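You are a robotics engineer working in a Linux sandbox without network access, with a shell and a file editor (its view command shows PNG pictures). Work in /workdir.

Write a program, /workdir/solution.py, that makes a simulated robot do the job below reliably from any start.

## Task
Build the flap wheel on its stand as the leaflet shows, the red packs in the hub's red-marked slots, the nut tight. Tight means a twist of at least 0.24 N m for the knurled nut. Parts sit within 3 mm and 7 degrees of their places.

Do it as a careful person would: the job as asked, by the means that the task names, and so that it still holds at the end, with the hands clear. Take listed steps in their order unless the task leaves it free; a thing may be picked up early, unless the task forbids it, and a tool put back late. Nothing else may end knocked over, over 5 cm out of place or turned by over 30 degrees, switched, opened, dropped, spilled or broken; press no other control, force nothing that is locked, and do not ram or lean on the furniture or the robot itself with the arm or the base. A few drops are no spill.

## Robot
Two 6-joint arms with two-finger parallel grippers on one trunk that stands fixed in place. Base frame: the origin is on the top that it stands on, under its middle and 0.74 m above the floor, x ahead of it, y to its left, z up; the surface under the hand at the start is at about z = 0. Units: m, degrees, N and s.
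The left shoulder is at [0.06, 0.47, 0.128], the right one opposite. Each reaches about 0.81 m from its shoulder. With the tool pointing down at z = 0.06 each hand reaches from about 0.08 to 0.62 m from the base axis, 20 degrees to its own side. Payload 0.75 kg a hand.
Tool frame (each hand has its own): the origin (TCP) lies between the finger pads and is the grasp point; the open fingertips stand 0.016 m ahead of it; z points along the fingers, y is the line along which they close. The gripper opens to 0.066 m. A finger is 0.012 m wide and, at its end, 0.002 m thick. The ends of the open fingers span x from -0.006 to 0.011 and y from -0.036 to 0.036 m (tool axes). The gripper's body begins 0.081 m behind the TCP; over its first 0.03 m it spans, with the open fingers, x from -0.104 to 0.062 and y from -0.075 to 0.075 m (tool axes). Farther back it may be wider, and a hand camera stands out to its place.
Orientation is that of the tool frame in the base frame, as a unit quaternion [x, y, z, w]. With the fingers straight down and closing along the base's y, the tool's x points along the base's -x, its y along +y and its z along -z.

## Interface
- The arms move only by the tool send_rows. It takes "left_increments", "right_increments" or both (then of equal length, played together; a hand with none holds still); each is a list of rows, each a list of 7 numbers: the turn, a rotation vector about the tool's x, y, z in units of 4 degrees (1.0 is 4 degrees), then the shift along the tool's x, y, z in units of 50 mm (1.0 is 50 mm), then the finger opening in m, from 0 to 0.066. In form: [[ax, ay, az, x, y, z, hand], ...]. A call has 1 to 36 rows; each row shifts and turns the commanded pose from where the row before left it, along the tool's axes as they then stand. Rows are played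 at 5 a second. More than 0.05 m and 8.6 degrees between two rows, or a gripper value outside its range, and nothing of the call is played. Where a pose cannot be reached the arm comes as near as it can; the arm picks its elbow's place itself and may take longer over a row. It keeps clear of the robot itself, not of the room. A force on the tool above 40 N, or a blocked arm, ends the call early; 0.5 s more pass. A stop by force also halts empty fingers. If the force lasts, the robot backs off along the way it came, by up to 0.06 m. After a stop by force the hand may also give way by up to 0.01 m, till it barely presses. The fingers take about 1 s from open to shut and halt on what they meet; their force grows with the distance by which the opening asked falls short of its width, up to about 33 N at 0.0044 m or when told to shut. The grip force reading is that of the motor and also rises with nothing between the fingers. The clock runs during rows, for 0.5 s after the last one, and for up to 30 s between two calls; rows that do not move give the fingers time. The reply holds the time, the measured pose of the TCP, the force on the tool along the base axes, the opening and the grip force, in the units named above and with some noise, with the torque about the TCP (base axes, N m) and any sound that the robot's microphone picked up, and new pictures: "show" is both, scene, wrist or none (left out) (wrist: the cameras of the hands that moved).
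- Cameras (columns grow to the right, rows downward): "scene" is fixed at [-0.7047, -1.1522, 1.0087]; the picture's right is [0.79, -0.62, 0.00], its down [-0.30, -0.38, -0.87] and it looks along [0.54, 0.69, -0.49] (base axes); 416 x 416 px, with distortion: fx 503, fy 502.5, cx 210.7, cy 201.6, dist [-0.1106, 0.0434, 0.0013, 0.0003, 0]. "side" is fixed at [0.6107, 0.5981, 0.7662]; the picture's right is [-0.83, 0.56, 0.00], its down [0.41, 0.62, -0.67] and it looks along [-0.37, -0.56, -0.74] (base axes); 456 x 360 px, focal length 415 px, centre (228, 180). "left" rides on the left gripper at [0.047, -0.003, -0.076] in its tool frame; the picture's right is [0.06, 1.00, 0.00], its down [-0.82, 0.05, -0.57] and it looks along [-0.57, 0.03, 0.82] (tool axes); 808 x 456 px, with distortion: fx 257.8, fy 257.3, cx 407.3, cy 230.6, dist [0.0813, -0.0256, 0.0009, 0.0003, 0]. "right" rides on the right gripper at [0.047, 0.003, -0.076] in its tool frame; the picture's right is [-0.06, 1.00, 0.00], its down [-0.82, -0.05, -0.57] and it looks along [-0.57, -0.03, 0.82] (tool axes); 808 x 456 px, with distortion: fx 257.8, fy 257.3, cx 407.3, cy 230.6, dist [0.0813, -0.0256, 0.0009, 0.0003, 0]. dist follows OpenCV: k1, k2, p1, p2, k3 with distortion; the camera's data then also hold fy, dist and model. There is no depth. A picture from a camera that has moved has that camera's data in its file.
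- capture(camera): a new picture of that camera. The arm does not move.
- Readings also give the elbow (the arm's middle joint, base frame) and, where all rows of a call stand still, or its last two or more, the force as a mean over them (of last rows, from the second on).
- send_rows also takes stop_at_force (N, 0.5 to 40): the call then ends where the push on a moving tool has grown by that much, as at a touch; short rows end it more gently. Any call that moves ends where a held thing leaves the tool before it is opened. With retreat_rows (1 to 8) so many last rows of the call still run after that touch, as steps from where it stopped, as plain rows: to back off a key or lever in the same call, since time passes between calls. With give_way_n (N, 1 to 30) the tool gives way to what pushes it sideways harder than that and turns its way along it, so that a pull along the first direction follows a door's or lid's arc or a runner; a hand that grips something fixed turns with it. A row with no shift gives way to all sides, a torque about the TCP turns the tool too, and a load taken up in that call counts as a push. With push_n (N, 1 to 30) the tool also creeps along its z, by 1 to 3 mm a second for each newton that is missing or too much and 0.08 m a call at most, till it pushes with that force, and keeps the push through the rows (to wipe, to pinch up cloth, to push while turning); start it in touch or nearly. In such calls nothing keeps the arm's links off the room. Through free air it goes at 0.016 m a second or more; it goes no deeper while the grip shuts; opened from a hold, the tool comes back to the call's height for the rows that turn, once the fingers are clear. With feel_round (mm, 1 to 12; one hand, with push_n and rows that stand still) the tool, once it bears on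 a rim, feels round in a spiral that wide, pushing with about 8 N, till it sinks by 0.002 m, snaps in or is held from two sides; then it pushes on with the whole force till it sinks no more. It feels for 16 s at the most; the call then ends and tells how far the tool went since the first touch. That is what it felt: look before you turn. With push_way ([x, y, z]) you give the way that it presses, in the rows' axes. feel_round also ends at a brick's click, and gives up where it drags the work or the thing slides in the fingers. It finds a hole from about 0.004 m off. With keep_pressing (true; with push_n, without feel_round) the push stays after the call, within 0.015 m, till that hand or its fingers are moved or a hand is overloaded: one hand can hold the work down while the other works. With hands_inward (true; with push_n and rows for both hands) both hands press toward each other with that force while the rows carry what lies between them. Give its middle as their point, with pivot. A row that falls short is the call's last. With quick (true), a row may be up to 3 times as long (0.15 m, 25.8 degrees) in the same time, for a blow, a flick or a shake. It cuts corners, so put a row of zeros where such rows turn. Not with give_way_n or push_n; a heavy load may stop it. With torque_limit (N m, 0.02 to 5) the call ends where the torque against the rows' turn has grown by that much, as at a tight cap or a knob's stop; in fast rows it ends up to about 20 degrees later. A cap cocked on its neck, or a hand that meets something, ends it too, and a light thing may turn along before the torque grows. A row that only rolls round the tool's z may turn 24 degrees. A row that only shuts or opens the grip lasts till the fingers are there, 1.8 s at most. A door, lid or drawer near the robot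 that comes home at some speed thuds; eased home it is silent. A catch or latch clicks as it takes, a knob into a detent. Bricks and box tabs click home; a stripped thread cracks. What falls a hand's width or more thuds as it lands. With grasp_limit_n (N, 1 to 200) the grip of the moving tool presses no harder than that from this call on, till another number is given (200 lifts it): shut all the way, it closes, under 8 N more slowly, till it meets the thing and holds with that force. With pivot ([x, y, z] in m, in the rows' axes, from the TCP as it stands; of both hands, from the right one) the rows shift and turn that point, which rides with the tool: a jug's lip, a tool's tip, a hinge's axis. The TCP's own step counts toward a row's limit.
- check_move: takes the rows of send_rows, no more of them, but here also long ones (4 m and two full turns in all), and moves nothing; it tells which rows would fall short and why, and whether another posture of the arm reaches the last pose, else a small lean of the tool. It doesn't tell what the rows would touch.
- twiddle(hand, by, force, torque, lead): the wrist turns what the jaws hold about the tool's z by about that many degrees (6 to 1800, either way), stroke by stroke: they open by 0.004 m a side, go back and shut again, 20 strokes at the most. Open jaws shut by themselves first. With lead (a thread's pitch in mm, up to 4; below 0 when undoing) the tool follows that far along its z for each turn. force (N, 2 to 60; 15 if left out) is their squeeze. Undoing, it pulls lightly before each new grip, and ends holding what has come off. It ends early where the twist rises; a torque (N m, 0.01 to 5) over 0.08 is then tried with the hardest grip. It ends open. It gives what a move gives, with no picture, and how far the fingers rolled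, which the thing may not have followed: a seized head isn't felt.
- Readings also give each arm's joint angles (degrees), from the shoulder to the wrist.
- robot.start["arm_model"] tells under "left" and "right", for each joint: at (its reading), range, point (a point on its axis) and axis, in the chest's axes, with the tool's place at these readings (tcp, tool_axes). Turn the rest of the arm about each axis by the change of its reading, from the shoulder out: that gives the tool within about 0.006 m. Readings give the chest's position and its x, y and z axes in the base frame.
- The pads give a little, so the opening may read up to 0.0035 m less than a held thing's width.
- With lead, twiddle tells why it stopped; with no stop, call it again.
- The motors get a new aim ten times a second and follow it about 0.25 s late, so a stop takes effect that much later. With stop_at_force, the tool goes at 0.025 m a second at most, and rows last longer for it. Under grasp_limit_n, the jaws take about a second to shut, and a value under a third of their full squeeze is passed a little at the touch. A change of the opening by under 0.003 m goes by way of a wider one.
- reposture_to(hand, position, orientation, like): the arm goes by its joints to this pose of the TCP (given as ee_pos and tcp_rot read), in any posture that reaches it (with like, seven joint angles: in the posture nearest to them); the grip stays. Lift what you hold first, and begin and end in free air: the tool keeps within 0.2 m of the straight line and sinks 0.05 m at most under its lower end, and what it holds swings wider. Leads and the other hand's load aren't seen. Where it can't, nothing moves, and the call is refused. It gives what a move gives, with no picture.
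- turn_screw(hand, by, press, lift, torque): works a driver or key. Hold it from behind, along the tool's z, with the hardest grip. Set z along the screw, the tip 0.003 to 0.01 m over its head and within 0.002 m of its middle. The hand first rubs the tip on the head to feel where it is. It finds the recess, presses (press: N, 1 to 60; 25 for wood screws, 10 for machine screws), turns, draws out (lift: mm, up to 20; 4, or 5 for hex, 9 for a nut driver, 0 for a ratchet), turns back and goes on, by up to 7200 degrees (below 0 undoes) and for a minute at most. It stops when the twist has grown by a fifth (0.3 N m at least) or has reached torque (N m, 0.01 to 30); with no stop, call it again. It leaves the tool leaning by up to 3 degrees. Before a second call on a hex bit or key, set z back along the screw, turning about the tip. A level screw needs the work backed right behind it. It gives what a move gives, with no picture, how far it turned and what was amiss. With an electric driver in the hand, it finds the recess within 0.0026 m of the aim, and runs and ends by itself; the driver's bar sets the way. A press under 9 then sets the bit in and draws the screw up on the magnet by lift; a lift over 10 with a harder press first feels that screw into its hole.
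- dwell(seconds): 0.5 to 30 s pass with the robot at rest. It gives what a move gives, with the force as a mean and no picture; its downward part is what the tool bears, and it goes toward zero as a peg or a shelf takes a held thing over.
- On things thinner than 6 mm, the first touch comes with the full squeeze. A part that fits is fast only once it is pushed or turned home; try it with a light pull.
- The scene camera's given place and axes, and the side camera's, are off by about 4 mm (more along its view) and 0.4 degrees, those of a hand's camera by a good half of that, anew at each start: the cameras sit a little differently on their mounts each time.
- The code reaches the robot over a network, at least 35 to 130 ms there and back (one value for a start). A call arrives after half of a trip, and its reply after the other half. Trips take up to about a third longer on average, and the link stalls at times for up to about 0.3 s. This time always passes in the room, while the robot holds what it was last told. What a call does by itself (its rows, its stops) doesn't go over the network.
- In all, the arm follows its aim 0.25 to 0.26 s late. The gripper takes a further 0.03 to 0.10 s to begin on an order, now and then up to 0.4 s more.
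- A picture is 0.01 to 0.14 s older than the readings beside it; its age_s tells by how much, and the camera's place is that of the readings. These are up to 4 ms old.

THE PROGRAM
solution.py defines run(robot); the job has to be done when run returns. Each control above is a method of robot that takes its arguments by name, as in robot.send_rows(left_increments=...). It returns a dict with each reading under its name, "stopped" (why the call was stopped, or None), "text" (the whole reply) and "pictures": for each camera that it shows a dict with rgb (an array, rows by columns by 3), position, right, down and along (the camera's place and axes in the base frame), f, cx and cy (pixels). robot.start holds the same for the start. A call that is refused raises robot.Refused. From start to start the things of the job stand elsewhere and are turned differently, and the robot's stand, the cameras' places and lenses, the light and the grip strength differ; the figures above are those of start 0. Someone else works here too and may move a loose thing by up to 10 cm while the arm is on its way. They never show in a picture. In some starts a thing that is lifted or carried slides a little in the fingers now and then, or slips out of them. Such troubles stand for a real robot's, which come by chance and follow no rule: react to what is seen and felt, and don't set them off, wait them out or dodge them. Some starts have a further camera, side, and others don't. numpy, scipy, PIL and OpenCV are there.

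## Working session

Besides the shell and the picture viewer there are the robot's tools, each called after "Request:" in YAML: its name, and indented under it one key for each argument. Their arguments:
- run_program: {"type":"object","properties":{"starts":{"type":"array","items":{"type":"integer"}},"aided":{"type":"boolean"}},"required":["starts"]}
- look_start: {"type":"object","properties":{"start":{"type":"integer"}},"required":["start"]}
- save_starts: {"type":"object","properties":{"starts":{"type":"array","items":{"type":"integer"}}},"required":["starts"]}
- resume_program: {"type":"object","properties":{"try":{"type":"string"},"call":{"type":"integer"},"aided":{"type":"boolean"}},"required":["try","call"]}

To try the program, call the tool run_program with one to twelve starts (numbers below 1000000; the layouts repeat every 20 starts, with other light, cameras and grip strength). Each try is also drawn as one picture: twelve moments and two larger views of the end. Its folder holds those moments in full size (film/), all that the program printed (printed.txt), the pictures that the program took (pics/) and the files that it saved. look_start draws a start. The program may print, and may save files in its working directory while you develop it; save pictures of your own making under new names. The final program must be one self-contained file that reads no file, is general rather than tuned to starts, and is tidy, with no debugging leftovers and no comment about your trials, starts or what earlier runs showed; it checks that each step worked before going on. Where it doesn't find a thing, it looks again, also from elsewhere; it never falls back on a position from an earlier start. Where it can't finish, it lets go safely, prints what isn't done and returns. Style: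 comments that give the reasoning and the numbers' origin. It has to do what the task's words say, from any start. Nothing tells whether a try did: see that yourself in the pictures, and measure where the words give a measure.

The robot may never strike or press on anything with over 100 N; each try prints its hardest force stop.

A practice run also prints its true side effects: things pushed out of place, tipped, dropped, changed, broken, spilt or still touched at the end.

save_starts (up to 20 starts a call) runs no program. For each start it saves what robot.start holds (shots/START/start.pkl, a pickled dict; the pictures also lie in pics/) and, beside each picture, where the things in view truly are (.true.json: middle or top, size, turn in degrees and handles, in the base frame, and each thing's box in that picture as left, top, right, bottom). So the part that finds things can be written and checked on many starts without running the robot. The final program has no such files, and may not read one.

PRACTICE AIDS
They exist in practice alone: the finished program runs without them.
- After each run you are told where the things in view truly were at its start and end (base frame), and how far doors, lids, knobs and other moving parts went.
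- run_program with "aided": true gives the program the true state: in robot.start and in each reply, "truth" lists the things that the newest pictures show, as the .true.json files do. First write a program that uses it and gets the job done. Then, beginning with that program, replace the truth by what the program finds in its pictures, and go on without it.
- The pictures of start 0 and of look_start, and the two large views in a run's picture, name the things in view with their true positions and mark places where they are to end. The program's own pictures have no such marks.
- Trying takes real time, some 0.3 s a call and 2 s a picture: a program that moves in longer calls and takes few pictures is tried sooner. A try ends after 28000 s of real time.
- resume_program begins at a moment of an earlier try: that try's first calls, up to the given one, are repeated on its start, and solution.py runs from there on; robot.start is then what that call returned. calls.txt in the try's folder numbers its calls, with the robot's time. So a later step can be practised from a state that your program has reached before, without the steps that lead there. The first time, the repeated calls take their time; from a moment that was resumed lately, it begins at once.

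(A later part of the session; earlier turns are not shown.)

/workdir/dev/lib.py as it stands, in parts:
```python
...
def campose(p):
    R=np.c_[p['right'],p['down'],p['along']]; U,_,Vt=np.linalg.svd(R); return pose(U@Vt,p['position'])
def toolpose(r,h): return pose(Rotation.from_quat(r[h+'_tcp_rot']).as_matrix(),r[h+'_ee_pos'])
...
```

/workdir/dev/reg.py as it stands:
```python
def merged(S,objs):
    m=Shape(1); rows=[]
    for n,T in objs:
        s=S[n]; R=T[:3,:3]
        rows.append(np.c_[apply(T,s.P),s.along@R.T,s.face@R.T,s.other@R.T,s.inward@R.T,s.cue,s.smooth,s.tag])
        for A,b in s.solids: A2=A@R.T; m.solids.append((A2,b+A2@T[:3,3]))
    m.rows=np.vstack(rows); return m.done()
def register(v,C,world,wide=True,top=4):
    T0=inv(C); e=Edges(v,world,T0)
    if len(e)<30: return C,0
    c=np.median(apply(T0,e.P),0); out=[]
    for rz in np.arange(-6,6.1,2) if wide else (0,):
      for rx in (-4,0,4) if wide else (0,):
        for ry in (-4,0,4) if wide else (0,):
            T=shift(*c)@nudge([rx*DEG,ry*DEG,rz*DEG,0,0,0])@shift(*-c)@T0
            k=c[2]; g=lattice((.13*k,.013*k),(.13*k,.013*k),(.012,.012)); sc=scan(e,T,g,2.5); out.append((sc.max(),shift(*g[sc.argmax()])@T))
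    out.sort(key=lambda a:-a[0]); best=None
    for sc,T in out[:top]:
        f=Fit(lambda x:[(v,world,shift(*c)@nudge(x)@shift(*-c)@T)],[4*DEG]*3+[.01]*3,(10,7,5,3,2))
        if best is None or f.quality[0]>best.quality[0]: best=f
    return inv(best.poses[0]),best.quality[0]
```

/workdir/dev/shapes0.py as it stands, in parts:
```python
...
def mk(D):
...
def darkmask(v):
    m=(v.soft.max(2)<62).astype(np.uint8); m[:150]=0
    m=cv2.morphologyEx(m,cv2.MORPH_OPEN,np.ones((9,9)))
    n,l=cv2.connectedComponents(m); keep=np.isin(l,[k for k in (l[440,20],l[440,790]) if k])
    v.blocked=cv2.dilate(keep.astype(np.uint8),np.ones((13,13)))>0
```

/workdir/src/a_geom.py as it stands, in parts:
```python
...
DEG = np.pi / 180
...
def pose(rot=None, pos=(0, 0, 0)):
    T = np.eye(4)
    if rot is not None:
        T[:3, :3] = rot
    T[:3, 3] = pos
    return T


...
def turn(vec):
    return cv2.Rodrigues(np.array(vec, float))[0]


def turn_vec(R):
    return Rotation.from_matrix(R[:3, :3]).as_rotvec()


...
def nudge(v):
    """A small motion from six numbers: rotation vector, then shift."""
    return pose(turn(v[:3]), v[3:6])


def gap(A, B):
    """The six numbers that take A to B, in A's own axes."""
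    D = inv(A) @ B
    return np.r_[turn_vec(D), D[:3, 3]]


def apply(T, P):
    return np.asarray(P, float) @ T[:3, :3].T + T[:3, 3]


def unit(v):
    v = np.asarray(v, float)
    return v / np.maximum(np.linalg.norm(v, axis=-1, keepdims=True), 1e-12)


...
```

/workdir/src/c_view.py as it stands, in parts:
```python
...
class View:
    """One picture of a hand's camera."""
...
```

```bash
cd /workdir; cat > dev/kin0.py <<'EOF'
class Kin:
    def __init__(s,start,h):
        m=start['arm_model'][h]; use=[i for i,a in enumerate(m['axis']) if np.linalg.norm(a)>.5]; s.use=use
        s.q0=np.array(m['at'])[use]*DEG; s.axis=unit(np.array(m['axis'])[use]); s.point=np.array(m['point'])[use]+start['chest position']
        U,_,Vt=np.linalg.svd(np.array(m['tool_axes']).T); s.T0=pose(U@Vt,np.array(m['tcp'])+start['chest position'])
    def frames(s,q):
        T=np.eye(4);out=[]
        for a,p,d in zip(s.axis,s.point,q-s.q0):
            out.append((T[:3,:3]@a,apply(T,p))); R=turn(a*d); T=T@pose(R,p-R@p)
        return T@s.T0,out
    def fk(s,q): return s.frames(q)[0]
    def ik(s,T,q):
        q=np.array(q,float)
        for _ in range(12):
            F,fr=s.frames(q); J=np.array([np.r_[a,np.cross(a,F[:3,3]-p)] for a,p in fr]).T
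            q+=np.linalg.solve(J,np.r_[turn_vec(T[:3,:3]@F[:3,:3].T),T[:3,3]-F[:3,3]])
        return q
def commands(log):
    """commanded poses after every call"""
    c={h:toolpose(log[0][2],h) for h in HANDS}; out=[dict(c)]
    for n,k,r in log[1:]:
        for h in HANDS:
            for row in k.get(h+'_increments',[]): c[h]=c[h]@pose(turn(np.array(row[:3])*4*DEG),np.array(row[3:6])*.05)
        out.append(dict(c))
    return out
EOF
cat > dev/an1.py <<'EOF'
exec(open('/workdir/dev/lib.py').read()); exec(open('/workdir/dev/shapes0.py').read()); exec(open('/workdir/dev/reg.py').read()); exec(open('/workdir/dev/kin0.py').read())
log=pickle.load(open('/workdir/runs/004_start0/log.pkl','rb'))
D,Cs,objs=pickle.load(open('/workdir/dev/dims.pkl','rb')); S=mk(D); W=merged(S,objs); cm=commands(log)
out=[]
for h in HANDS:
    K=Kin(log[0][2],h); prev=None
    for i,(n,k,r) in enumerate(log):
        if h not in r.get('pictures',{}) or i==0: continue
        v=View(r['pictures'][h]); darkmask(v); C0=campose(r['pictures'][h])
        q=0
        if prev is not None:
            T=inv(C0@prev); f=Fit(lambda x:[(v,W,inv(nudge(x))@T)],[2*DEG]*3+[.005]*3,(6,4,2,1.5)); C=inv(f.poses[0]); q=f.quality[0]
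        if q<.55:
            C,q=register(v,C0,W,top=2); T=inv(C); f=Fit(lambda x:[(v,W,inv(nudge(x))@T)],[2*DEG]*3+[.005]*3,(2,1.5)); C=inv(f.poses[0]); q=f.quality[0]
        prev=inv(C0)@C
        qr=np.array(r[h+'_joint angles'])[K.use]*DEG; Tm=toolpose(r,h)
        out.append(dict(h=h,i=i,C=C,C0=C0,Tm=Tm,qr=qr,q=K.ik(Tm,qr),qc=K.ik(cm[i][h],qr),Tc=cm[i][h],qual=q,F=r[h+'_force'],cov=f.cov))
pickle.dump(out,open('/workdir/dev/an1.pkl','wb'))
EOF
time python3 dev/an1.py; python3 - <<'EOF'
exec(open('/workdir/dev/lib.py').read())
out=pickle.load(open('/workdir/dev/an1.pkl','rb'))
np.set_printoptions(formatter={'float':lambda x:'%5.1f'%x})
for h in HANDS:
  L=[o for o in out if o['h']==h]
  print(h,'ik-vs-read',np.abs([o['q']-o['qr'] for o in L]).max(0)/DEG)
  if h=='left':
   for o in L[:49]:
    X=inv(L[0]['Tm'])@L[0]['C0']; Tt=o['C']@inv(X); Tr=o['C0']@inv(X)
    print(o['i'],'%.2f'%o['qual'],'cmd',(o['Tc']-L[0]['Tc'])[:3,3]*1e3,'meas',(o['Tm']-L[0]['Tc'])[:3,3]*1e3,'q-qc',(o['q']-o['qc'])/DEG*10,'true-meas',(Tt-Tr)[:3,3]*1e3,turn_vec(Tt@inv(Tr))/DEG)
EOF
```

```text
left ik-vs-read [  0.1   3.8   7.8   0.7   3.6   1.7]
4 0.68 cmd [  0.0   0.0   0.0] meas [  0.7  -0.8  -0.1] q-qc [ -0.1   3.9  -5.7  -0.2   4.3  -0.1] true-meas [  1.2   5.4   2.5] [ -0.3   2.4  -1.6]
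5 0.68 cmd [  2.0   0.0   0.0] meas [  1.4  -0.2   0.2] q-qc [  0.9   1.4  -2.5  -0.2   3.7   0.9] true-meas [  1.3   5.3   2.6] [ -0.3   2.4  -1.6]
6 0.68 cmd [  4.0   0.0   0.0] meas [  2.5   0.5   0.0] q-qc [  1.1  -1.3   2.0   0.4   0.9   1.1] true-meas [  1.3   5.4   2.8] [ -0.3   2.4  -1.6]
7 0.68 cmd [  6.0   0.0   0.0] meas [  4.5   0.4   0.9] q-qc [  1.1  -3.2   3.1   0.6  -0.9   1.0] true-meas [  1.1   5.5   2.5] [ -0.3   2.4  -1.6]
8 0.68 cmd [  8.0   0.0   0.0] meas [  6.6   0.2   1.5] q-qc [  0.8  -3.6   2.6   1.2  -0.9   0.6] true-meas [  1.0   5.3   2.6] [ -0.3   2.4  -1.6]
9 0.67 cmd [ 10.0   0.0   0.0] meas [  7.8   1.0   1.0] q-qc [  1.4  -5.0   5.7   0.6  -1.6   1.3] true-meas [  1.2   5.5   2.5] [ -0.3   2.4  -1.6]
10 0.67 cmd [  8.0   0.0   0.0] meas [  7.8   0.8   1.0] q-qc [ -0.6  -2.5   1.9   0.6  -0.3  -0.7] true-meas [  1.2   5.5   2.5] [ -0.3   2.4  -1.6]
11 0.67 cmd [  6.0   0.0   0.0] meas [  7.7   0.9   0.8] q-qc [ -2.7  -0.6  -0.6   0.6   0.3  -2.8] true-meas [  1.3   5.5   2.5] [ -0.3   2.4  -1.6]
12 0.68 cmd [  4.0   0.0   0.0] meas [  5.7   0.8  -0.7] q-qc [ -3.0   2.2  -2.0   1.3   2.0  -2.0] true-meas [  1.1   5.5   2.7] [ -0.3   2.4  -1.6]
13 0.67 cmd [  2.0   0.0   0.0] meas [  3.3   0.8  -2.3] q-qc [ -2.7   3.3  -0.6   1.7   1.0  -1.8] true-meas [  0.9   5.5   2.6] [ -0.3   2.4  -1.6]
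14 0.67 cmd [  0.0   0.0   0.0] meas [  1.7   0.8  -3.3] q-qc [ -3.0   5.8  -2.4   1.5   2.9  -3.3] true-meas [  1.2   5.2   2.7] [ -0.3   2.4  -1.6]
15 0.67 cmd [ -2.0   0.0   0.0] meas [ -0.4  -0.2  -3.7] q-qc [ -2.3   7.5  -4.1   1.5   3.0  -2.5] true-meas [  1.3   5.5   2.7] [ -0.3   2.4  -1.5]
16 0.68 cmd [ -4.0   0.0   0.0] meas [ -2.3   0.5  -6.1] q-qc [ -2.5   9.6  -2.6   0.7   2.9  -2.6] true-meas [  1.2   5.3   2.6] [ -0.3   2.4  -1.5]
17 0.68 cmd [ -6.0   0.0   0.0] meas [ -4.3   0.3  -6.7] q-qc [ -2.4  10.1  -2.2   0.7   1.9  -1.4] true-meas [  1.1   5.4   2.7] [ -0.3   2.4  -1.5]
18 0.68 cmd [ -4.0   0.0   0.0] meas [ -4.4   0.4  -6.6] q-qc [ -0.4   7.1   2.1   1.3  -0.4  -0.6] true-meas [  1.1   5.4   2.7] [ -0.3   2.4  -1.5]
19 0.69 cmd [ -2.0   0.0   0.0] meas [ -4.3   0.4  -6.3] q-qc [  2.1   4.6   5.2   0.3  -1.6   2.0] true-meas [  1.2   5.4   2.7] [ -0.3   2.4  -1.5]
20 0.68 cmd [  0.0   0.0   0.0] meas [ -2.1   0.4  -4.3] q-qc [  1.5   1.7   5.7   1.1  -2.7   1.3] true-meas [  1.2   5.3   2.6] [ -0.3   2.4  -1.5]
21 0.68 cmd [  0.0   2.0   0.0] meas [ -1.1   0.5  -4.0] q-qc [  1.7   5.9  -1.1   1.1  -0.0   1.5] true-meas [  1.1   5.4   2.5] [ -0.3   2.4  -1.5]
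22 0.68 cmd [  0.0   4.0   0.0] meas [ -0.5   2.6  -5.7] q-qc [  1.1   8.6  -1.9   0.9   0.6   1.0] true-meas [  1.3   5.5   2.6] [ -0.3   2.4  -1.6]
23 0.67 cmd [  0.0   6.0   0.0] meas [ -0.5   4.4  -6.6] q-qc [  1.1  10.4  -2.7   1.2   1.2   0.9] true-meas [  1.3   5.4   2.6] [ -0.3   2.4  -1.5]
24 0.67 cmd [  0.0   8.0   0.0] meas [ -0.1   6.9  -6.5] q-qc [  0.3   9.9  -2.2   1.2   1.1   0.1] true-meas [  0.9   5.1   2.5] [ -0.3   2.4  -1.5]
25 0.67 cmd [  0.0  10.0   0.0] meas [ -0.7   7.6  -6.5] q-qc [  1.9  11.4  -4.4   1.2   1.8   1.7] true-meas [  1.0   5.3   2.7] [ -0.3   2.4  -1.5]
26 0.68 cmd [  0.0   8.0   0.0] meas [ -0.7   7.7  -6.4] q-qc [  0.4   7.9   0.6   1.2   0.3   0.2] true-meas [  1.0   5.3   2.8] [ -0.3   2.4  -1.5]
27 0.67 cmd [  0.0   6.0   0.0] meas [ -0.6   7.6  -6.0] q-qc [ -1.3   4.1   5.5   1.8  -1.7  -1.6] true-meas [  1.0   5.4   2.8] [ -0.3   2.4  -1.5]
28 0.67 cmd [  0.0   4.0   0.0] meas [  0.5   5.8  -3.5] q-qc [ -1.8   1.5   4.6   0.1  -1.9  -1.9] true-meas [  0.9   5.3   2.8] [ -0.3   2.4  -1.6]
29 0.68 cmd [  0.0   2.0   0.0] meas [  0.7   3.8  -0.6] q-qc [ -2.7  -2.3   4.7   1.6  -2.7  -1.8] true-meas [  1.1   5.4   2.4] [ -0.3   2.4  -1.6]
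30 0.68 cmd [  0.0   0.0   0.0] meas [  0.4   2.1   1.2] q-qc [ -2.4  -4.8   4.9   1.2  -2.0  -1.4] true-meas [  1.1   5.4   2.5] [ -0.3   2.4  -1.6]
31 0.68 cmd [  0.0  -2.0   0.0] meas [  0.3   0.5   1.5] q-qc [ -2.5  -5.7   5.7   1.2  -1.9  -1.6] true-meas [  1.1   5.3   2.7] [ -0.3   2.4  -1.6]
32 0.68 cmd [  0.0  -4.0   0.0] meas [  0.3  -1.0   0.9] q-qc [ -2.9  -6.4   7.9   1.2  -3.5  -1.9] true-meas [  1.0   5.4   2.6] [ -0.3   2.4  -1.6]
33 0.67 cmd [  0.0  -6.0   0.0] meas [  0.7  -3.1   1.6] q-qc [ -3.2  -6.0   6.1   1.2  -2.0  -2.2] true-meas [  1.2   5.5   2.6] [ -0.3   2.4  -1.6]
34 0.68 cmd [  0.0  -4.0   0.0] meas [  0.7  -3.2   1.6] q-qc [ -1.8  -2.4   0.6   1.2  -0.1  -0.8] true-meas [  1.2   5.5   2.6] [ -0.3   2.4  -1.6]
35 0.68 cmd [  0.0  -2.0   0.0] meas [  0.3  -2.7   0.3] q-qc [ -0.3   1.8  -3.3   1.0   2.1   0.7] true-meas [  1.2   5.6   2.5] [ -0.3   2.4  -1.6]
36 0.68 cmd [  0.0   0.0   0.0] meas [ -0.1  -1.8  -0.6] q-qc [  0.3   5.0  -6.5   2.3   4.2  -0.1] true-meas [  1.3   5.5   2.6] [ -0.3   2.4  -1.6]
37 0.68 cmd [  0.0   0.0   3.0] meas [ -0.2  -1.6  -0.5] q-qc [  0.5   6.1  -2.5   1.7   0.1   0.3] true-meas [  1.4   5.6   2.6] [ -0.3   2.4  -1.6]
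38 0.68 cmd [  0.0   0.0   6.0] meas [ -1.2   0.1  -0.6] q-qc [  0.8   5.5   4.5   0.9  -2.7   0.7] true-meas [  1.0   5.4   2.6] [ -0.3   2.4  -1.6]
39 0.68 cmd [  0.0   0.0   9.0] meas [ -1.7   0.5   0.9] q-qc [  1.0   5.7   7.1   1.3  -3.9   0.8] true-meas [  1.3   5.2   2.7] [ -0.3   2.4  -1.6]
40 0.68 cmd [  0.0   0.0  12.0] meas [ -1.8   0.5   3.5] q-qc [  0.9   6.7   6.4   1.7  -2.6   0.7] true-meas [  1.1   5.3   2.7] [ -0.3   2.4  -1.6]
41 0.68 cmd [  0.0   0.0  15.0] meas [ -1.4   0.1   6.8] q-qc [  0.7   7.6   4.4   1.7  -1.6   0.5] true-meas [  1.0   5.3   2.7] [ -0.3   2.4  -1.6]
42 0.69 cmd [  0.0   0.0  12.0] meas [ -1.3  -0.0   7.1] q-qc [  0.9   6.0   0.4   1.3   2.4   0.7] true-meas [  1.0   5.4   2.7] [ -0.3   2.4  -1.6]
43 0.68 cmd [  0.0   0.0   9.0] meas [ -0.4  -1.1   6.9] q-qc [  0.7   5.3  -3.9   1.1   3.4   0.5] true-meas [  1.0   5.6   2.6] [ -0.3   2.4  -1.6]
44 0.68 cmd [  0.0   0.0   6.0] meas [ -0.5  -1.0   4.2] q-qc [  0.4   4.3  -3.0   1.7   2.4   0.2] true-meas [  1.1   5.2   2.6] [ -0.3   2.4  -1.6]
45 0.68 cmd [  0.0   0.0   3.0] meas [ -0.3  -1.1   2.6] q-qc [  0.5   3.2  -4.0   1.4   3.0   0.3] true-meas [  1.1   5.5   2.5] [ -0.3   2.4  -1.6]
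46 0.68 cmd [  0.0   0.0   0.0] meas [ -0.3  -0.8   0.0] q-qc [  0.3   2.5  -3.8   1.4   3.5   0.1] true-meas [  1.1   5.4   2.7] [ -0.3   2.4  -1.6]
47 0.68 cmd [  0.0   0.0  -3.0] meas [ -0.3  -0.4  -3.0] q-qc [ -0.3   1.2  -1.8   2.0   1.8  -0.6] true-meas [  1.2   5.3   2.6] [ -0.3   2.4  -1.6]
48 0.68 cmd [  0.0   0.0  -6.0] meas [  0.1  -0.7  -4.4] q-qc [ -0.3   0.5  -3.8   1.6   3.0  -0.6] true-meas [  1.2   5.4   2.6] [ -0.3   2.3  -1.5]
49 0.68 cmd [  0.0   0.0  -9.0] meas [  0.3  -0.1  -6.9] q-qc [ -1.2  -1.2  -2.3   2.2   2.1  -1.6] true-meas [  1.2   5.3   2.5] [ -0.3   2.4  -1.5]
50 0.67 cmd [  0.0   0.0  -6.0] meas [  0.1   0.2  -6.9] q-qc [ -0.9  -0.2   2.0   1.6  -2.2  -1.2] true-meas [  1.3   5.3   2.6] [ -0.3   2.4  -1.5]
51 0.68 cmd [  0.0   0.0  -3.0] meas [ -0.3   0.9  -5.9] q-qc [ -1.0   1.7   3.0   1.7  -1.0  -1.3] true-meas [  1.1   5.2   2.7] [ -0.3   2.4  -1.5]
52 0.68 cmd [  0.0   0.0   0.0] meas [ -0.6   1.0  -4.1] q-qc [ -0.5   2.2   4.6   1.1  -2.1  -0.7] true-meas [  1.1   5.5   2.7] [ -0.3   2.4  -1.6]
right ik-vs-read [  0.1   1.0   2.0   0.1   1.1   0.2]
real	0m58.982s
user	0m58.490s
sys	0m0.638s
```

```bash
cd /workdir; cat > dev/an2.py <<'EOF'
exec(open('/workdir/dev/lib.py').read()); exec(open('/workdir/dev/kin0.py').read())
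from scipy.optimize import least_squares
log=pickle.load(open('/workdir/runs/004_start0/log.pkl','rb'))
out=pickle.load(open('/workdir/dev/an1.pkl','rb'))
np.set_printoptions(formatter={'float':lambda x:'%5.2f'%x})
for h in HANDS:
    K=Kin(log[0][2],h); L=[o for o in out if o['h']==h]; L=L[:1]+L[48:]
    X=np.mean([inv(o['Tm'])@o['C0'] for o in L],0)
    print(h,'fk-vs-read',np.abs([gap(K.fk(o['qr']),o['Tm']) for o in L]).max(0)/([DEG]*3+[MM]*3))
    def grav(q):
        F,fr=K.frames(q); ms=[(fr[1][1]*.5+fr[2][1]*.5,.8,1),(fr[2][1]*.5+fr[4][1]*.5,.7,2),(apply(F,[0,0,-.12]),.9,5)]
        return np.array([sum(m*np.cross(p-fr[j][1],[0,0,-9.8])@fr[j][0] for p,m,k in ms if k>=j) for j in range(6)])
    for o in L: o['g']=grav(o['qr'])
    def pred(x,o):
        dq=x[:6]*DEG+x[12:18]*DEG*o['g']
        return K.fk(o['qr']+dq)@inv(K.fk(o['qr']))@o['C0']@nudge(x[6:12]*([DEG]*3+[MM]*3))
    for name,sg in (('offsets',1e-6),('+sag',1)):
        sig=np.r_[[3]*6,[.25]*3,2,2,4,[sg]*6]
        def res(x): return np.concatenate([np.linalg.solve(np.linalg.cholesky(o['cov']+np.diag([(.05*DEG)**2]*3+[(.2*MM)**2]*3)),gap(o['C'],pred(x,o))) for o in L]+[x/sig])
        r=least_squares(res,np.zeros(18),loss='soft_l1',x_scale=sig)
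        E=np.array([gap(o['C'],pred(r.x,o))/([DEG]*3+[MM]*3) for o in L])
        print(name,r.x,'rms',np.sqrt(np.mean(E**2,0)))
    for o,e in zip(L,E):
        P=pred(r.x,o); print(o['i'],'%.2f'%o['qual'],np.round(o['qr']/DEG).astype(int).tolist(),turn_vec(o['C']@inv(P))/DEG,(o['C']-P)[:3,3]*1e3)
EOF
python3 dev/an2.py
```

```text
left fk-vs-read [ 0.12  0.12  0.14  0.62  0.55  0.47]
offsets [-1.17  0.16 -0.64  2.08  1.65 -3.02  0.01  0.03  0.00  2.13  0.99  0.32  0.00 -0.00 -0.00  0.00  0.00 -0.00] rms [ 0.09  0.13  0.06  0.77  0.81  0.70]
+sag [-1.17  0.54  0.61  2.08  1.67 -3.03  0.02  0.02 -0.01  2.14  0.93  0.27 -0.00 -0.05 -0.35  0.04  0.47 -0.00] rms [ 0.09  0.12  0.06  0.85  0.78  0.45]
4 0.68 [58, 18, 80, 0, 82, 58] [-0.08  0.02 -0.01] [ 0.27 -0.07 -0.09]
52 0.68 [58, 18, 81, 0, 81, 58] [-0.09  0.02 -0.00] [ 0.24  0.16  0.14]
53 0.71 [50, 26, 69, 14, 96, 50] [ 0.18  0.11 -0.04] [ 0.03 -0.55 -0.09]
54 0.66 [56, 25, 72, 1, 89, 12] [-0.02  0.06 -0.03] [ 0.16 -0.15 -0.24]
55 0.67 [60, 26, 70, -4, 92, -29] [-0.05  0.06  0.01] [ 0.16  0.17 -0.10]
56 0.69 [63, 21, 79, -6, 83, -71] [-0.05  0.05 -0.05] [ 0.20  0.49  0.05]
57 0.69 [60, 18, 83, -2, 79, -119] [ 0.05  0.07 -0.02] [ 0.28  0.07 -0.11]
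58 0.70 [68, 23, 72, -18, 92, -67] [-0.04 -0.02 -0.02] [ 0.31  0.13  0.46]
59 0.67 [63, 23, 74, -1, 86, -28] [-0.02  0.07 -0.02] [-0.10  0.24  0.15]
60 0.69 [57, 27, 64, 2, 100, 12] [ 0.04  0.02 -0.00] [ 0.18 -0.48 -0.13]
61 0.67 [58, 15, 84, -3, 79, 58] [-0.17 -0.01 -0.02] [ 0.32  0.05  0.14]
62 0.61 [54, 18, 81, 11, 80, 96] [ 0.07 -0.37 -0.01] [-1.66 -0.38 -0.94]
63 0.70 [55, 9, 96, 10, 63, 141] [-0.09  0.04 -0.07] [-0.16  0.12 -0.08]
65 0.65 [47, -23, 121, 15, 96, 47] [ 0.01 -0.04 -0.02] [ 1.83  2.43  0.22]
66 0.74 [18, 4, 93, 7, 102, 19] [ 0.32  0.05 -0.07] [ 1.63 -1.00 -0.06]
67 0.69 [38, 35, 45, 14, 115, 42] [ 0.27  0.19  0.00] [ 1.27 -1.59 -0.50]
68 0.71 [67, 9, 87, 18, 93, 66] [ 0.07  0.03 -0.04] [ 0.49  1.65  0.29]
69 0.71 [73, 48, 20, 21, 115, 81] [ 0.03  0.01  0.09] [-0.81  0.51  0.83]
70 0.71 [73, 52, 13, 21, 119, 82] [ 0.04  0.02  0.10] [-0.43  0.09  1.00]
right fk-vs-read [ 0.09  0.10  0.16  0.75  0.58  0.57]
offsets [ 0.94  0.81 -0.41 -3.30  0.52  1.59 -0.10  0.06  0.06 -0.30  0.51 -5.32 -0.00 -0.00 -0.00 -0.00  0.00 -0.00] rms [ 0.24  0.12  0.14  0.68  1.09  1.17]
+sag [ 0.93  1.09  0.56 -3.30  0.51  1.57 -0.14  0.10  0.09 -0.35  0.74 -5.64 -0.00 -0.03 -0.27 -0.51 -0.01 -0.01] rms [ 0.23  0.14  0.15  0.63  1.11  1.02]
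74 0.59 [65, 42, 42, 0, 98, 65] [ 0.23 -0.18  0.05] [-0.53 -0.36 -0.50]
122 0.72 [65, 41, 43, 0, 97, 65] [-0.03  0.02  0.04] [ 0.20  0.49  0.27]
123 0.72 [65, 41, 40, -1, 98, 64] [-0.04 -0.01  0.05] [ 0.08  0.78  0.52]
124 0.75 [65, 50, 26, 0, 105, 20] [-0.08 -0.09 -0.01] [-0.20  0.80  0.31]
125 0.69 [65, 54, 16, 0, 112, 12] [-0.01 -0.04 -0.01] [-0.51 -0.69  0.18]
126 0.72 [67, 35, 58, -6, 77, -29] [-0.05  0.02  0.01] [ 0.68  0.10  0.01]
127 0.70 [73, 36, 54, -21, 83, -65] [-0.05  0.10  0.00] [ 0.74  0.40 -0.66]
128 0.65 [70, 45, 34, -12, 100, -28] [-0.10  0.17  0.08] [ 0.81  0.58  0.93]
129 0.70 [69, 54, 18, -8, 111, -10] [-0.01  0.01  0.00] [-0.15 -0.26 -0.20]
130 0.73 [64, 43, 41, 3, 93, 31] [-0.07  0.02  0.05] [ 0.38  0.41  0.58]
131 0.72 [60, 30, 66, 9, 74, 70] [-0.07 -0.15 -0.02] [-0.45  0.55 -0.04]
132 0.72 [58, 25, 78, 15, 56, 108] [-0.03 -0.03  0.00] [ 0.14  0.59  0.04]
133 0.73 [64, 25, 74, -3, 62, 168] [ 0.00 -0.04 -0.03] [-0.15  0.33 -0.28]
135 0.51 [65, -46, 156, 18, 59, 68] [ 0.93  0.77 -0.14] [ 2.83 -1.86  1.85]
136 0.70 [63, -46, 156, 18, 60, 66] [ 0.11 -0.13 -0.12] [ 0.23  0.23 -2.68]
137 0.70 [63, -7, 117, 18, 60, 66] [ 0.02 -0.12 -0.05] [-0.07 -0.22 -0.67]
138 0.68 [95, 2, 109, 10, 52, 101] [-0.07  0.08 -0.02] [ 2.19 -1.42 -1.74]
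139 0.68 [95, 2, 109, 10, 52, 101] [-0.08  0.07 -0.03] [ 2.07 -1.41 -1.77]
140 0.71 [59, 5, 98, 18, 68, 64] [ 0.00 -0.10 -0.02] [-0.37 -0.05 -0.14]
```

```bash
cd /workdir; cat > dev/an3.py <<'EOF'
exec(open('/workdir/dev/lib.py').read()); exec(open('/workdir/dev/kin0.py').read())
log=pickle.load(open('/workdir/runs/004_start0/log.pkl','rb')); cm=commands(log)
for i in (73,74,75,76,125,135,136,138,139):
    r=log[i][2]; t=[l for l in r['text'].split('\n') if not l.startswith(('left_','right_','chest','time'))]
    print(i,cm[i]['right'][:3,3],r['right_ee_pos'],r['stopped'],t, [k for k in r if not k.startswith(('left_','right_','chest','time'))] if i==74 else '')
EOF
python3 dev/an3.py; python3 - <<'EOF'
import cv2,numpy as np
ims=[]
for s in (1,2,3,4,6,7,14,17):
    im=cv2.imread(f'/workdir/shots/{s}/pics/000_scene.png'); ims.append(cv2.resize(im,(416,416)))
cv2.imwrite('/workdir/v/a.png',np.vstack([np.hstack(ims[:4]),np.hstack(ims[4:])]))
EOF
```

```text
73 [0.295 0.09  0.2  ] [0.2868, 0.0155, 0.2087] None ['right hand out of reach, approached as far as the arm can: row 13 (row 13: the arm is stretched; short by 0.015 m and 0.0 degrees)', "right joints allow a turn about the tool's z of: [110.0, -240.0]"] 
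74 [0.295 0.09  0.15 ] [0.2873, 0.0165, 0.146] None ["right joints allow a turn about the tool's z of: [110.0, -240.0]"] ['stopped', 'text', "right joints allow a turn about the tool's z of", 'pictures']
75 [0.297 0.09  0.15 ] [0.2897, 0.0161, 0.1482] None ["right joints allow a turn about the tool's z of: [110.0, -240.0]"] 
76 [0.299 0.09  0.15 ] [0.2917, 0.0161, 0.1547] None ["right joints allow a turn about the tool's z of: [110.0, -240.0]"] 
125 [0.3009 0.096  0.157 ] [0.2982, 0.0268, 0.1609] None ['right hand out of reach, approached as far as the arm can: row 2 (row 2: the arm is stretched; short by 0.001 m and 5.0 degrees)', "right joints allow a turn about the tool's z of: [160.0, -180.0]"] 
135 [ 0.15 -0.3   0.2 ] [0.0753, -0.3143, 0.0872] None ["right hand out of reach, approached as far as the arm can: row 14 (row 14: the arm would meet the robot's body; short by 0.01 m and 0.0 degrees)", "right joints allow a turn about the tool's z of: [0.0, 0.0]"] 
136 [ 0.35 -0.35  0.2 ] [0.0772, -0.3157, 0.0871] None ["right hand out of reach, approached as far as the arm can: row 1 (row 1: the arm would meet the robot's body; short by 0.028 m and 0.0 degrees)", "right joints allow a turn about the tool's z of: [0.0, 0.0]"] 
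138 [ 0.15 -0.1   0.2 ] [-0.0035, -0.0654, 0.1277] None ["right hand out of reach, approached as far as the arm can: row 7 (row 7: the arm would meet the robot's body; short by 0.012 m and 0.0 degrees)", "right joints allow a turn about the tool's z of: [70.0, -110.0]"] 
139 [0.15 0.05 0.2 ] [-0.0034, -0.0652, 0.1278] None ["right hand out of reach, approached as far as the arm can: row 1 (row 1: the arm would meet the robot's body; short by 0.026 m and 0.0 degrees)", "right joints allow a turn about the tool's z of: [70.0, -110.0]"] 
```

View /workdir/v/a.png

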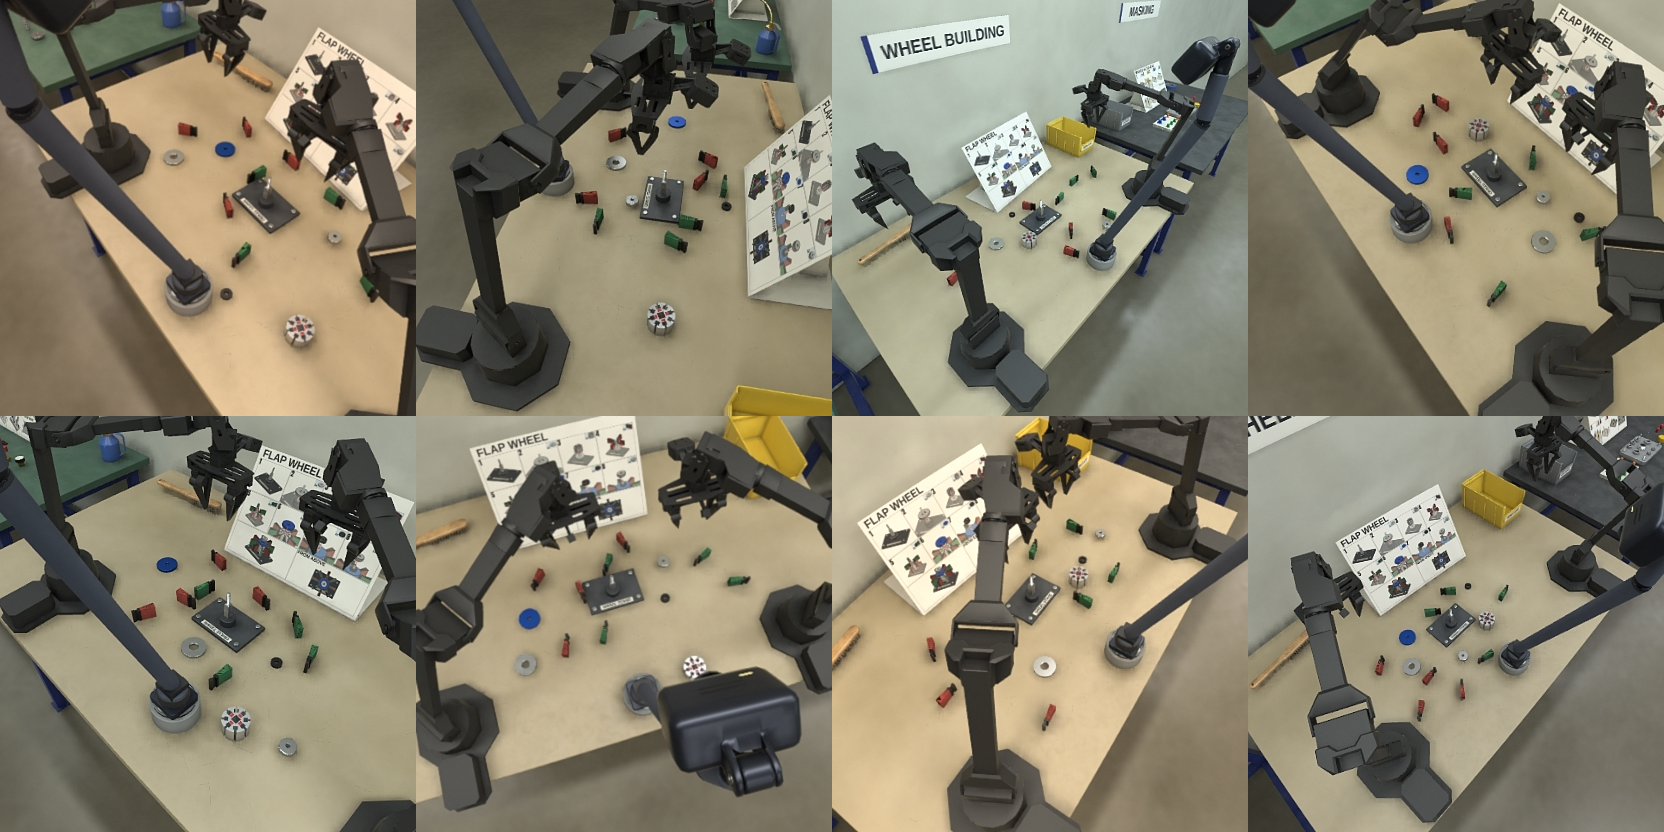

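```bash
cd /workdir; cat src/a_geom.py dev/kin0.py > solution.py; cat >> solution.py <<'EOF'
import pickle
np.set_printoptions(formatter={'float':lambda x:'%5.2f'%x},linewidth=200)
def run(robot):
    out=[]
    for h,sg in (('left',1),('right',-1)):
        K=Kin(robot.start,h); st={'T':pose(Rotation.from_quat(robot.start[h+'_tcp_rot']).as_matrix(),robot.start[h+'_ee_pos'])}
        q=K.q0.copy()
        def send(Ts):
            rows=[]
            for T in Ts:
                g=gap(st['T'],T); rows.append([float(x) for x in np.r_[g[:3]/DEG/4,g[3:]/.05,.066]]); st['T']=T
            r=robot.send_rows(**{h+'_increments':rows}); return r
        def meas(r): return K.ik(pose(Rotation.from_quat(r[h+'_tcp_rot']).as_matrix(),r[h+'_ee_pos']),np.array(r[h+'_joint angles'])[K.use]*DEG)
        T1=pose(np.diag([-1.,1,-1]),[.27,sg*.15,.17]); q1=K.ik(T1,q)
        send([K.fk(q+(q1-q)*t) for t in np.linspace(0,1,30)[1:]])
        print(h,q1/DEG)
        for s in (1,-1,1,-1):
            r=send([K.fk(q1+s*1.5*DEG)]*2+[K.fk(q1)]*3); a=(meas(r)-q1)/DEG
            b=(meas(robot.dwell(seconds=2))-q1)/DEG; c=(meas(robot.dwell(seconds=8))-q1)/DEG
            print(' side',s,a,b,c)
        b=np.array([.25,.8,.6,.12,.32,.2])*DEG; rng=np.random.default_rng(0)
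        for name,amps,rep in (('slow',[1.4,-1.2,1.1,-1,.9,-.8,.7,-.6],2),('fast',[(-1)**i*a for i,a in enumerate(np.linspace(2,.6,14))],1),('fastlow',[(-1)**i*a for i,a in enumerate(np.linspace(1.2,.6,14))],1)):
            E=[];E2=[]
            for k in range(8):
                qt=q1+rng.normal(0,.4,6)*DEG
                r=send([K.fk(qt+a*b) for a in amps for _ in range(rep)]+[K.fk(qt)]); E.append((meas(r)-qt)/DEG)
                E2.append((meas(robot.dwell(seconds=2))-qt)/DEG)
            E=np.array(E);E2=np.array(E2);print(' ',name,E.mean(0),E.std(0),'creep',(E2-E).std(0))
EOF
```

```text
(no output)
```

Request:
run_program:
  starts: [0,3]

```text
start 0: the program ran to its end; ended at 421 s after 122 calls; force stops 0; side effects: none; picture: runs/005_start0/film.png
truly, at the start (base frame, m): steel flange middle [0.126, 0.018, 0.004], turned -14.0 degrees; slotted hub middle [0.334, -0.337, 0.018], turned -46.0 degrees; red flap pack middle [0.248, 0.23, 0.018], turned -21.0 degrees; green flap pack middle [0.45, 0.007, 0.018], turned -86.0 degrees; red flap pack middle [0.367, 0.388, 0.018], turned 148.0 degrees; green flap pack middle [0.307, -0.111, 0.018], turned 165.0 degrees; red flap pack middle [0.089, 0.109, 0.018], turned 75.0 degrees; green flap pack middle [0.425, 0.201, 0.018], turned -40.0 degrees; red flap pack middle [0.131, 0.332, 0.018], turned 140.0 degrees; green flap pack middle [0.452, -0.208, 0.018], turned 8.0 degrees; blue cover plate middle [0.265, 0.293, 0.004], turned 179.0 degrees; black spacer middle [0.43, 0.089, 0.004], turned 3.0 degrees; knurled nut middle [0.13, -0.124, 0.009], turned 95.0 degrees; leaflet middle [0.602, 0.044, 0.133], turned -88.0 degrees
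truly, at the end (base frame, m): steel flange middle [0.126, 0.018, 0.004], turned -14.0 degrees; slotted hub middle [0.334, -0.337, 0.018], turned -46.0 degrees; red flap pack middle [0.248, 0.23, 0.018], turned -21.0 degrees; green flap pack middle [0.45, 0.007, 0.018], turned -86.0 degrees; red flap pack middle [0.367, 0.388, 0.018], turned 148.0 degrees; green flap pack middle [0.307, -0.111, 0.018], turned 165.0 degrees; red flap pack middle [0.089, 0.109, 0.018], turned 75.0 degrees; green flap pack middle [0.425, 0.201, 0.018], turned -40.0 degrees; red flap pack middle [0.131, 0.332, 0.018], turned 140.0 degrees; green flap pack middle [0.452, -0.208, 0.018], turned 8.0 degrees; blue cover plate middle [0.265, 0.293, 0.004], turned 179.0 degrees; black spacer middle [0.43, 0.089, 0.004], turned 3.0 degrees; knurled nut middle [0.13, -0.124, 0.009], turned 95.0 degrees; leaflet middle [0.602, 0.044, 0.133], turned -88.0 degrees
left [56.73  5.37 94.49  0.04 80.17 56.68]
 side 1 [ 0.34  0.47  1.09  0.34 -0.39  0.39] [ 0.33  0.39  0.99  0.37 -0.47  0.38] [ 0.39  0.21  0.83  0.20 -0.51  0.46]
 side -1 [-0.00 -0.46 -0.33 -0.10 -0.10  0.01] [-0.01 -0.42 -0.29 -0.07 -0.02  0.00] [ 0.05 -0.37 -0.05 -0.10 -0.06  0.06]
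 side 1 [-0.02  0.67  0.60  0.33 -0.09  0.15] [-0.03  0.53  0.57  0.36 -0.19  0.13] [-0.01  0.42  0.29  0.30 -0.11  0.16]
 side -1 [-0.06 -0.59 -0.16  0.06 -0.59 -0.18] [-0.11 -0.54 -0.16  0.09 -0.47 -0.24] [-0.06 -0.51  0.07  0.06 -0.48 -0.19]
  slow [-0.03 -0.05  0.18  0.18 -0.25 -0.03] [ 0.10  0.08  0.09  0.10  0.08  0.14] creep [ 0.02  0.03  0.05  0.04  0.04  0.03]
  fast [ 0.08  0.10  0.20  0.11 -0.30  0.18] [ 0.05  0.13  0.19  0.09  0.14  0.14] creep [ 0.01  0.02  0.05  0.00  0.04  0.01]
  fastlow [ 0.13  0.11  0.17  0.15 -0.34  0.23] [ 0.10  0.14  0.13  0.05  0.13  0.11] creep [ 0.02  0.03  0.04  0.04  0.05  0.02]
right [56.70  5.33 94.56  0.04 80.15 56.64]
 side 1 [ 0.34  0.81  0.37 -0.11  0.25  0.71] [ 0.39  0.79  0.24 -0.20  0.34  0.77] [ 0.32  0.69 -0.03 -0.11  0.36  0.68]
 side -1 [ 0.11 -0.51 -0.30  0.02 -0.27  0.11] [ 0.16 -0.47 -0.23 -0.01 -0.13  0.17] [ 0.17 -0.53  0.03 -0.07 -0.23  0.18]
 side 1 [ 0.32  0.52  0.75 -0.15  0.00  0.35] [ 0.33  0.44  0.67 -0.18  0.01  0.36] [ 0.26  0.34  0.42 -0.09  0.01  0.28]
 side -1 [ 0.18 -0.76  0.07 -0.34 -0.49  0.35] [ 0.28 -0.75  0.18 -0.40 -0.51  0.46] [ 0.28 -0.62  0.26 -0.33 -0.40  0.45]
  slow [ 0.03  0.02  0.12 -0.06 -0.13  0.11] [ 0.07  0.11  0.12  0.08  0.08  0.16] creep [ 0.05  0.02  0.02  0.06  0.02  0.03]
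  fast [ 0.07  0.07  0.21 -0.12 -0.18  0.17] [ 0.12  0.11  0.11  0.08  0.05  0.15] creep [ 0.04  0.04  0.05  0.06  0.06  0.05]
  fastlow [ 0.16  0.16  0.04 -0.02 -0.09  0.29] [ 0.10  0.08  0.08  0.13  0.08  0.19] creep [ 0.04  0.02  0.05  0.06  0.05  0.07]

start 3: the program ran to its end; ended at 422 s after 122 calls; force stops 0; side effects: none; picture: runs/005_start3/film.png
truly, at the start (base frame, m): steel flange middle [0.328, 0.201, 0.004], turned -86.0 degrees; slotted hub middle [0.241, 0.114, 0.018], turned -117.0 degrees; red flap pack middle [0.09, 0.054, 0.018], turned 17.0 degrees; green flap pack middle [0.099, -0.209, 0.018], turned -174.0 degrees; red flap pack middle [0.156, -0.029, 0.018], turned -49.0 degrees; green flap pack middle [0.347, -0.301, 0.018], turned 91.0 degrees; red flap pack middle [0.375, -0.024, 0.018], turned 27.0 degrees; green flap pack middle [0.313, -0.149, 0.018], turned -80.0 degrees; red flap pack middle [0.309, 0.396, 0.018], turned 100.0 degrees; green flap pack middle [0.322, -0.423, 0.018], turned 145.0 degrees; blue cover plate middle [0.441, 0.243, 0.004], turned 128.0 degrees; black spacer middle [0.401, 0.051, 0.004], turned 89.0 degrees; knurled nut middle [0.073, -0.154, 0.009], turned 128.0 degrees; wire brush middle [0.61, 0.47, 0.02], turned -82.0 degrees; parts bin middle [0.58, -0.57, 0.063], turned -90.0 degrees; leaflet middle [0.579, -0.11, 0.133], turned -82.0 degrees
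truly, at the end (base frame, m): steel flange middle [0.328, 0.201, 0.004], turned -86.0 degrees; slotted hub middle [0.241, 0.114, 0.018], turned -117.0 degrees; red flap pack middle [0.09, 0.054, 0.018], turned 17.0 degrees; green flap pack middle [0.099, -0.209, 0.018], turned -174.0 degrees; red flap pack middle [0.156, -0.029, 0.018], turned -49.0 degrees; green flap pack middle [0.347, -0.301, 0.018], turned 91.0 degrees; red flap pack middle [0.375, -0.024, 0.018], turned 27.0 degrees; green flap pack middle [0.313, -0.149, 0.018], turned -80.0 degrees; red flap pack middle [0.309, 0.396, 0.018], turned 100.0 degrees; green flap pack middle [0.322, -0.423, 0.018], turned 145.0 degrees; blue cover plate middle [0.441, 0.243, 0.004], turned 128.0 degrees; black spacer middle [0.401, 0.051, 0.004], turned 89.0 degrees; knurled nut middle [0.073, -0.154, 0.009], turned 128.0 degrees; leaflet middle [0.579, -0.11, 0.133], turned -82.0 degrees
left [56.70  5.35 94.51  0.03 80.15 56.64]
 side 1 [ 0.26  1.48  0.34 -0.65  0.22  0.61] [ 0.26  1.44  0.18 -0.68  0.26  0.61] [ 0.23  1.23  0.03 -0.69  0.20  0.58]
 side -1 [ 0.27 -0.04  0.04 -1.04 -0.53  0.33] [ 0.22 -0.01  0.08 -1.00 -0.44  0.28] [ 0.21  0.19  0.09 -0.94 -0.33  0.26]
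 side 1 [ 0.26  1.30  0.46 -0.75  0.22  0.63] [ 0.24  1.16  0.50 -0.72  0.06  0.60] [ 0.33  0.97  0.37 -0.88  0.02  0.84]
 side -1 [-0.07 -0.17 -0.05 -0.94 -0.26 -0.25] [-0.03 -0.16  0.04 -1.00 -0.26 -0.20] [-0.05 -0.14  0.32 -0.87 -0.33 -0.13]
  slow [ 0.15  0.62  0.11 -0.84 -0.09  0.36] [ 0.07  0.06  0.19  0.08  0.17  0.09] creep [ 0.02  0.03  0.06  0.03  0.10  0.07]
  fast [ 0.18  0.69  0.09 -0.78 -0.09  0.48] [ 0.07  0.11  0.15  0.05  0.09  0.16] creep [ 0.06  0.03  0.03  0.08  0.09  0.12]
  fastlow [ 0.35  0.76 -0.01 -0.74 -0.06  0.59] [ 0.11  0.17  0.08  0.07  0.10  0.23] creep [ 0.02  0.02  0.06  0.05  0.13  0.07]
right [56.72  5.38 94.49  0.04 80.16 56.66]
 side 1 [ 0.08  1.20  0.17 -0.40  0.70  0.26] [ 0.15  1.11  0.15 -0.53  0.59  0.36] [ 0.12  0.94 -0.07 -0.47  0.47  0.32]
 side -1 [-0.24  0.00 -0.35 -0.39  0.10  0.06] [-0.18  0.02 -0.28 -0.45  0.10  0.12] [-0.16  0.10 -0.17 -0.48  0.17  0.15]
 side 1 [ 0.15  0.98  0.55 -0.43  0.38  0.45] [ 0.11  0.96  0.43 -0.46  0.37  0.43] [ 0.07  0.72  0.32 -0.41  0.21  0.37]
 side -1 [-0.27 -0.14 -0.43 -0.36  0.07 -0.21] [-0.24 -0.09 -0.40 -0.32  0.15 -0.18] [-0.16  0.03 -0.25 -0.42  0.22 -0.21]
  slow [ 0.00  0.61 -0.15 -0.44  0.19  0.07] [ 0.05  0.07  0.12  0.05  0.10  0.11] creep [ 0.02  0.02  0.05  0.03  0.10  0.06]
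  fast [-0.00  0.66  0.00 -0.42  0.11  0.12] [ 0.09  0.11  0.12  0.05  0.14  0.18] creep [ 0.01  0.05  0.06  0.04  0.06  0.05]
  fastlow [ 0.17  0.74 -0.15 -0.40  0.15  0.26] [ 0.08  0.14  0.07  0.04  0.06  0.17] creep [ 0.02  0.02  0.03  0.04  0.05  0.05]
```

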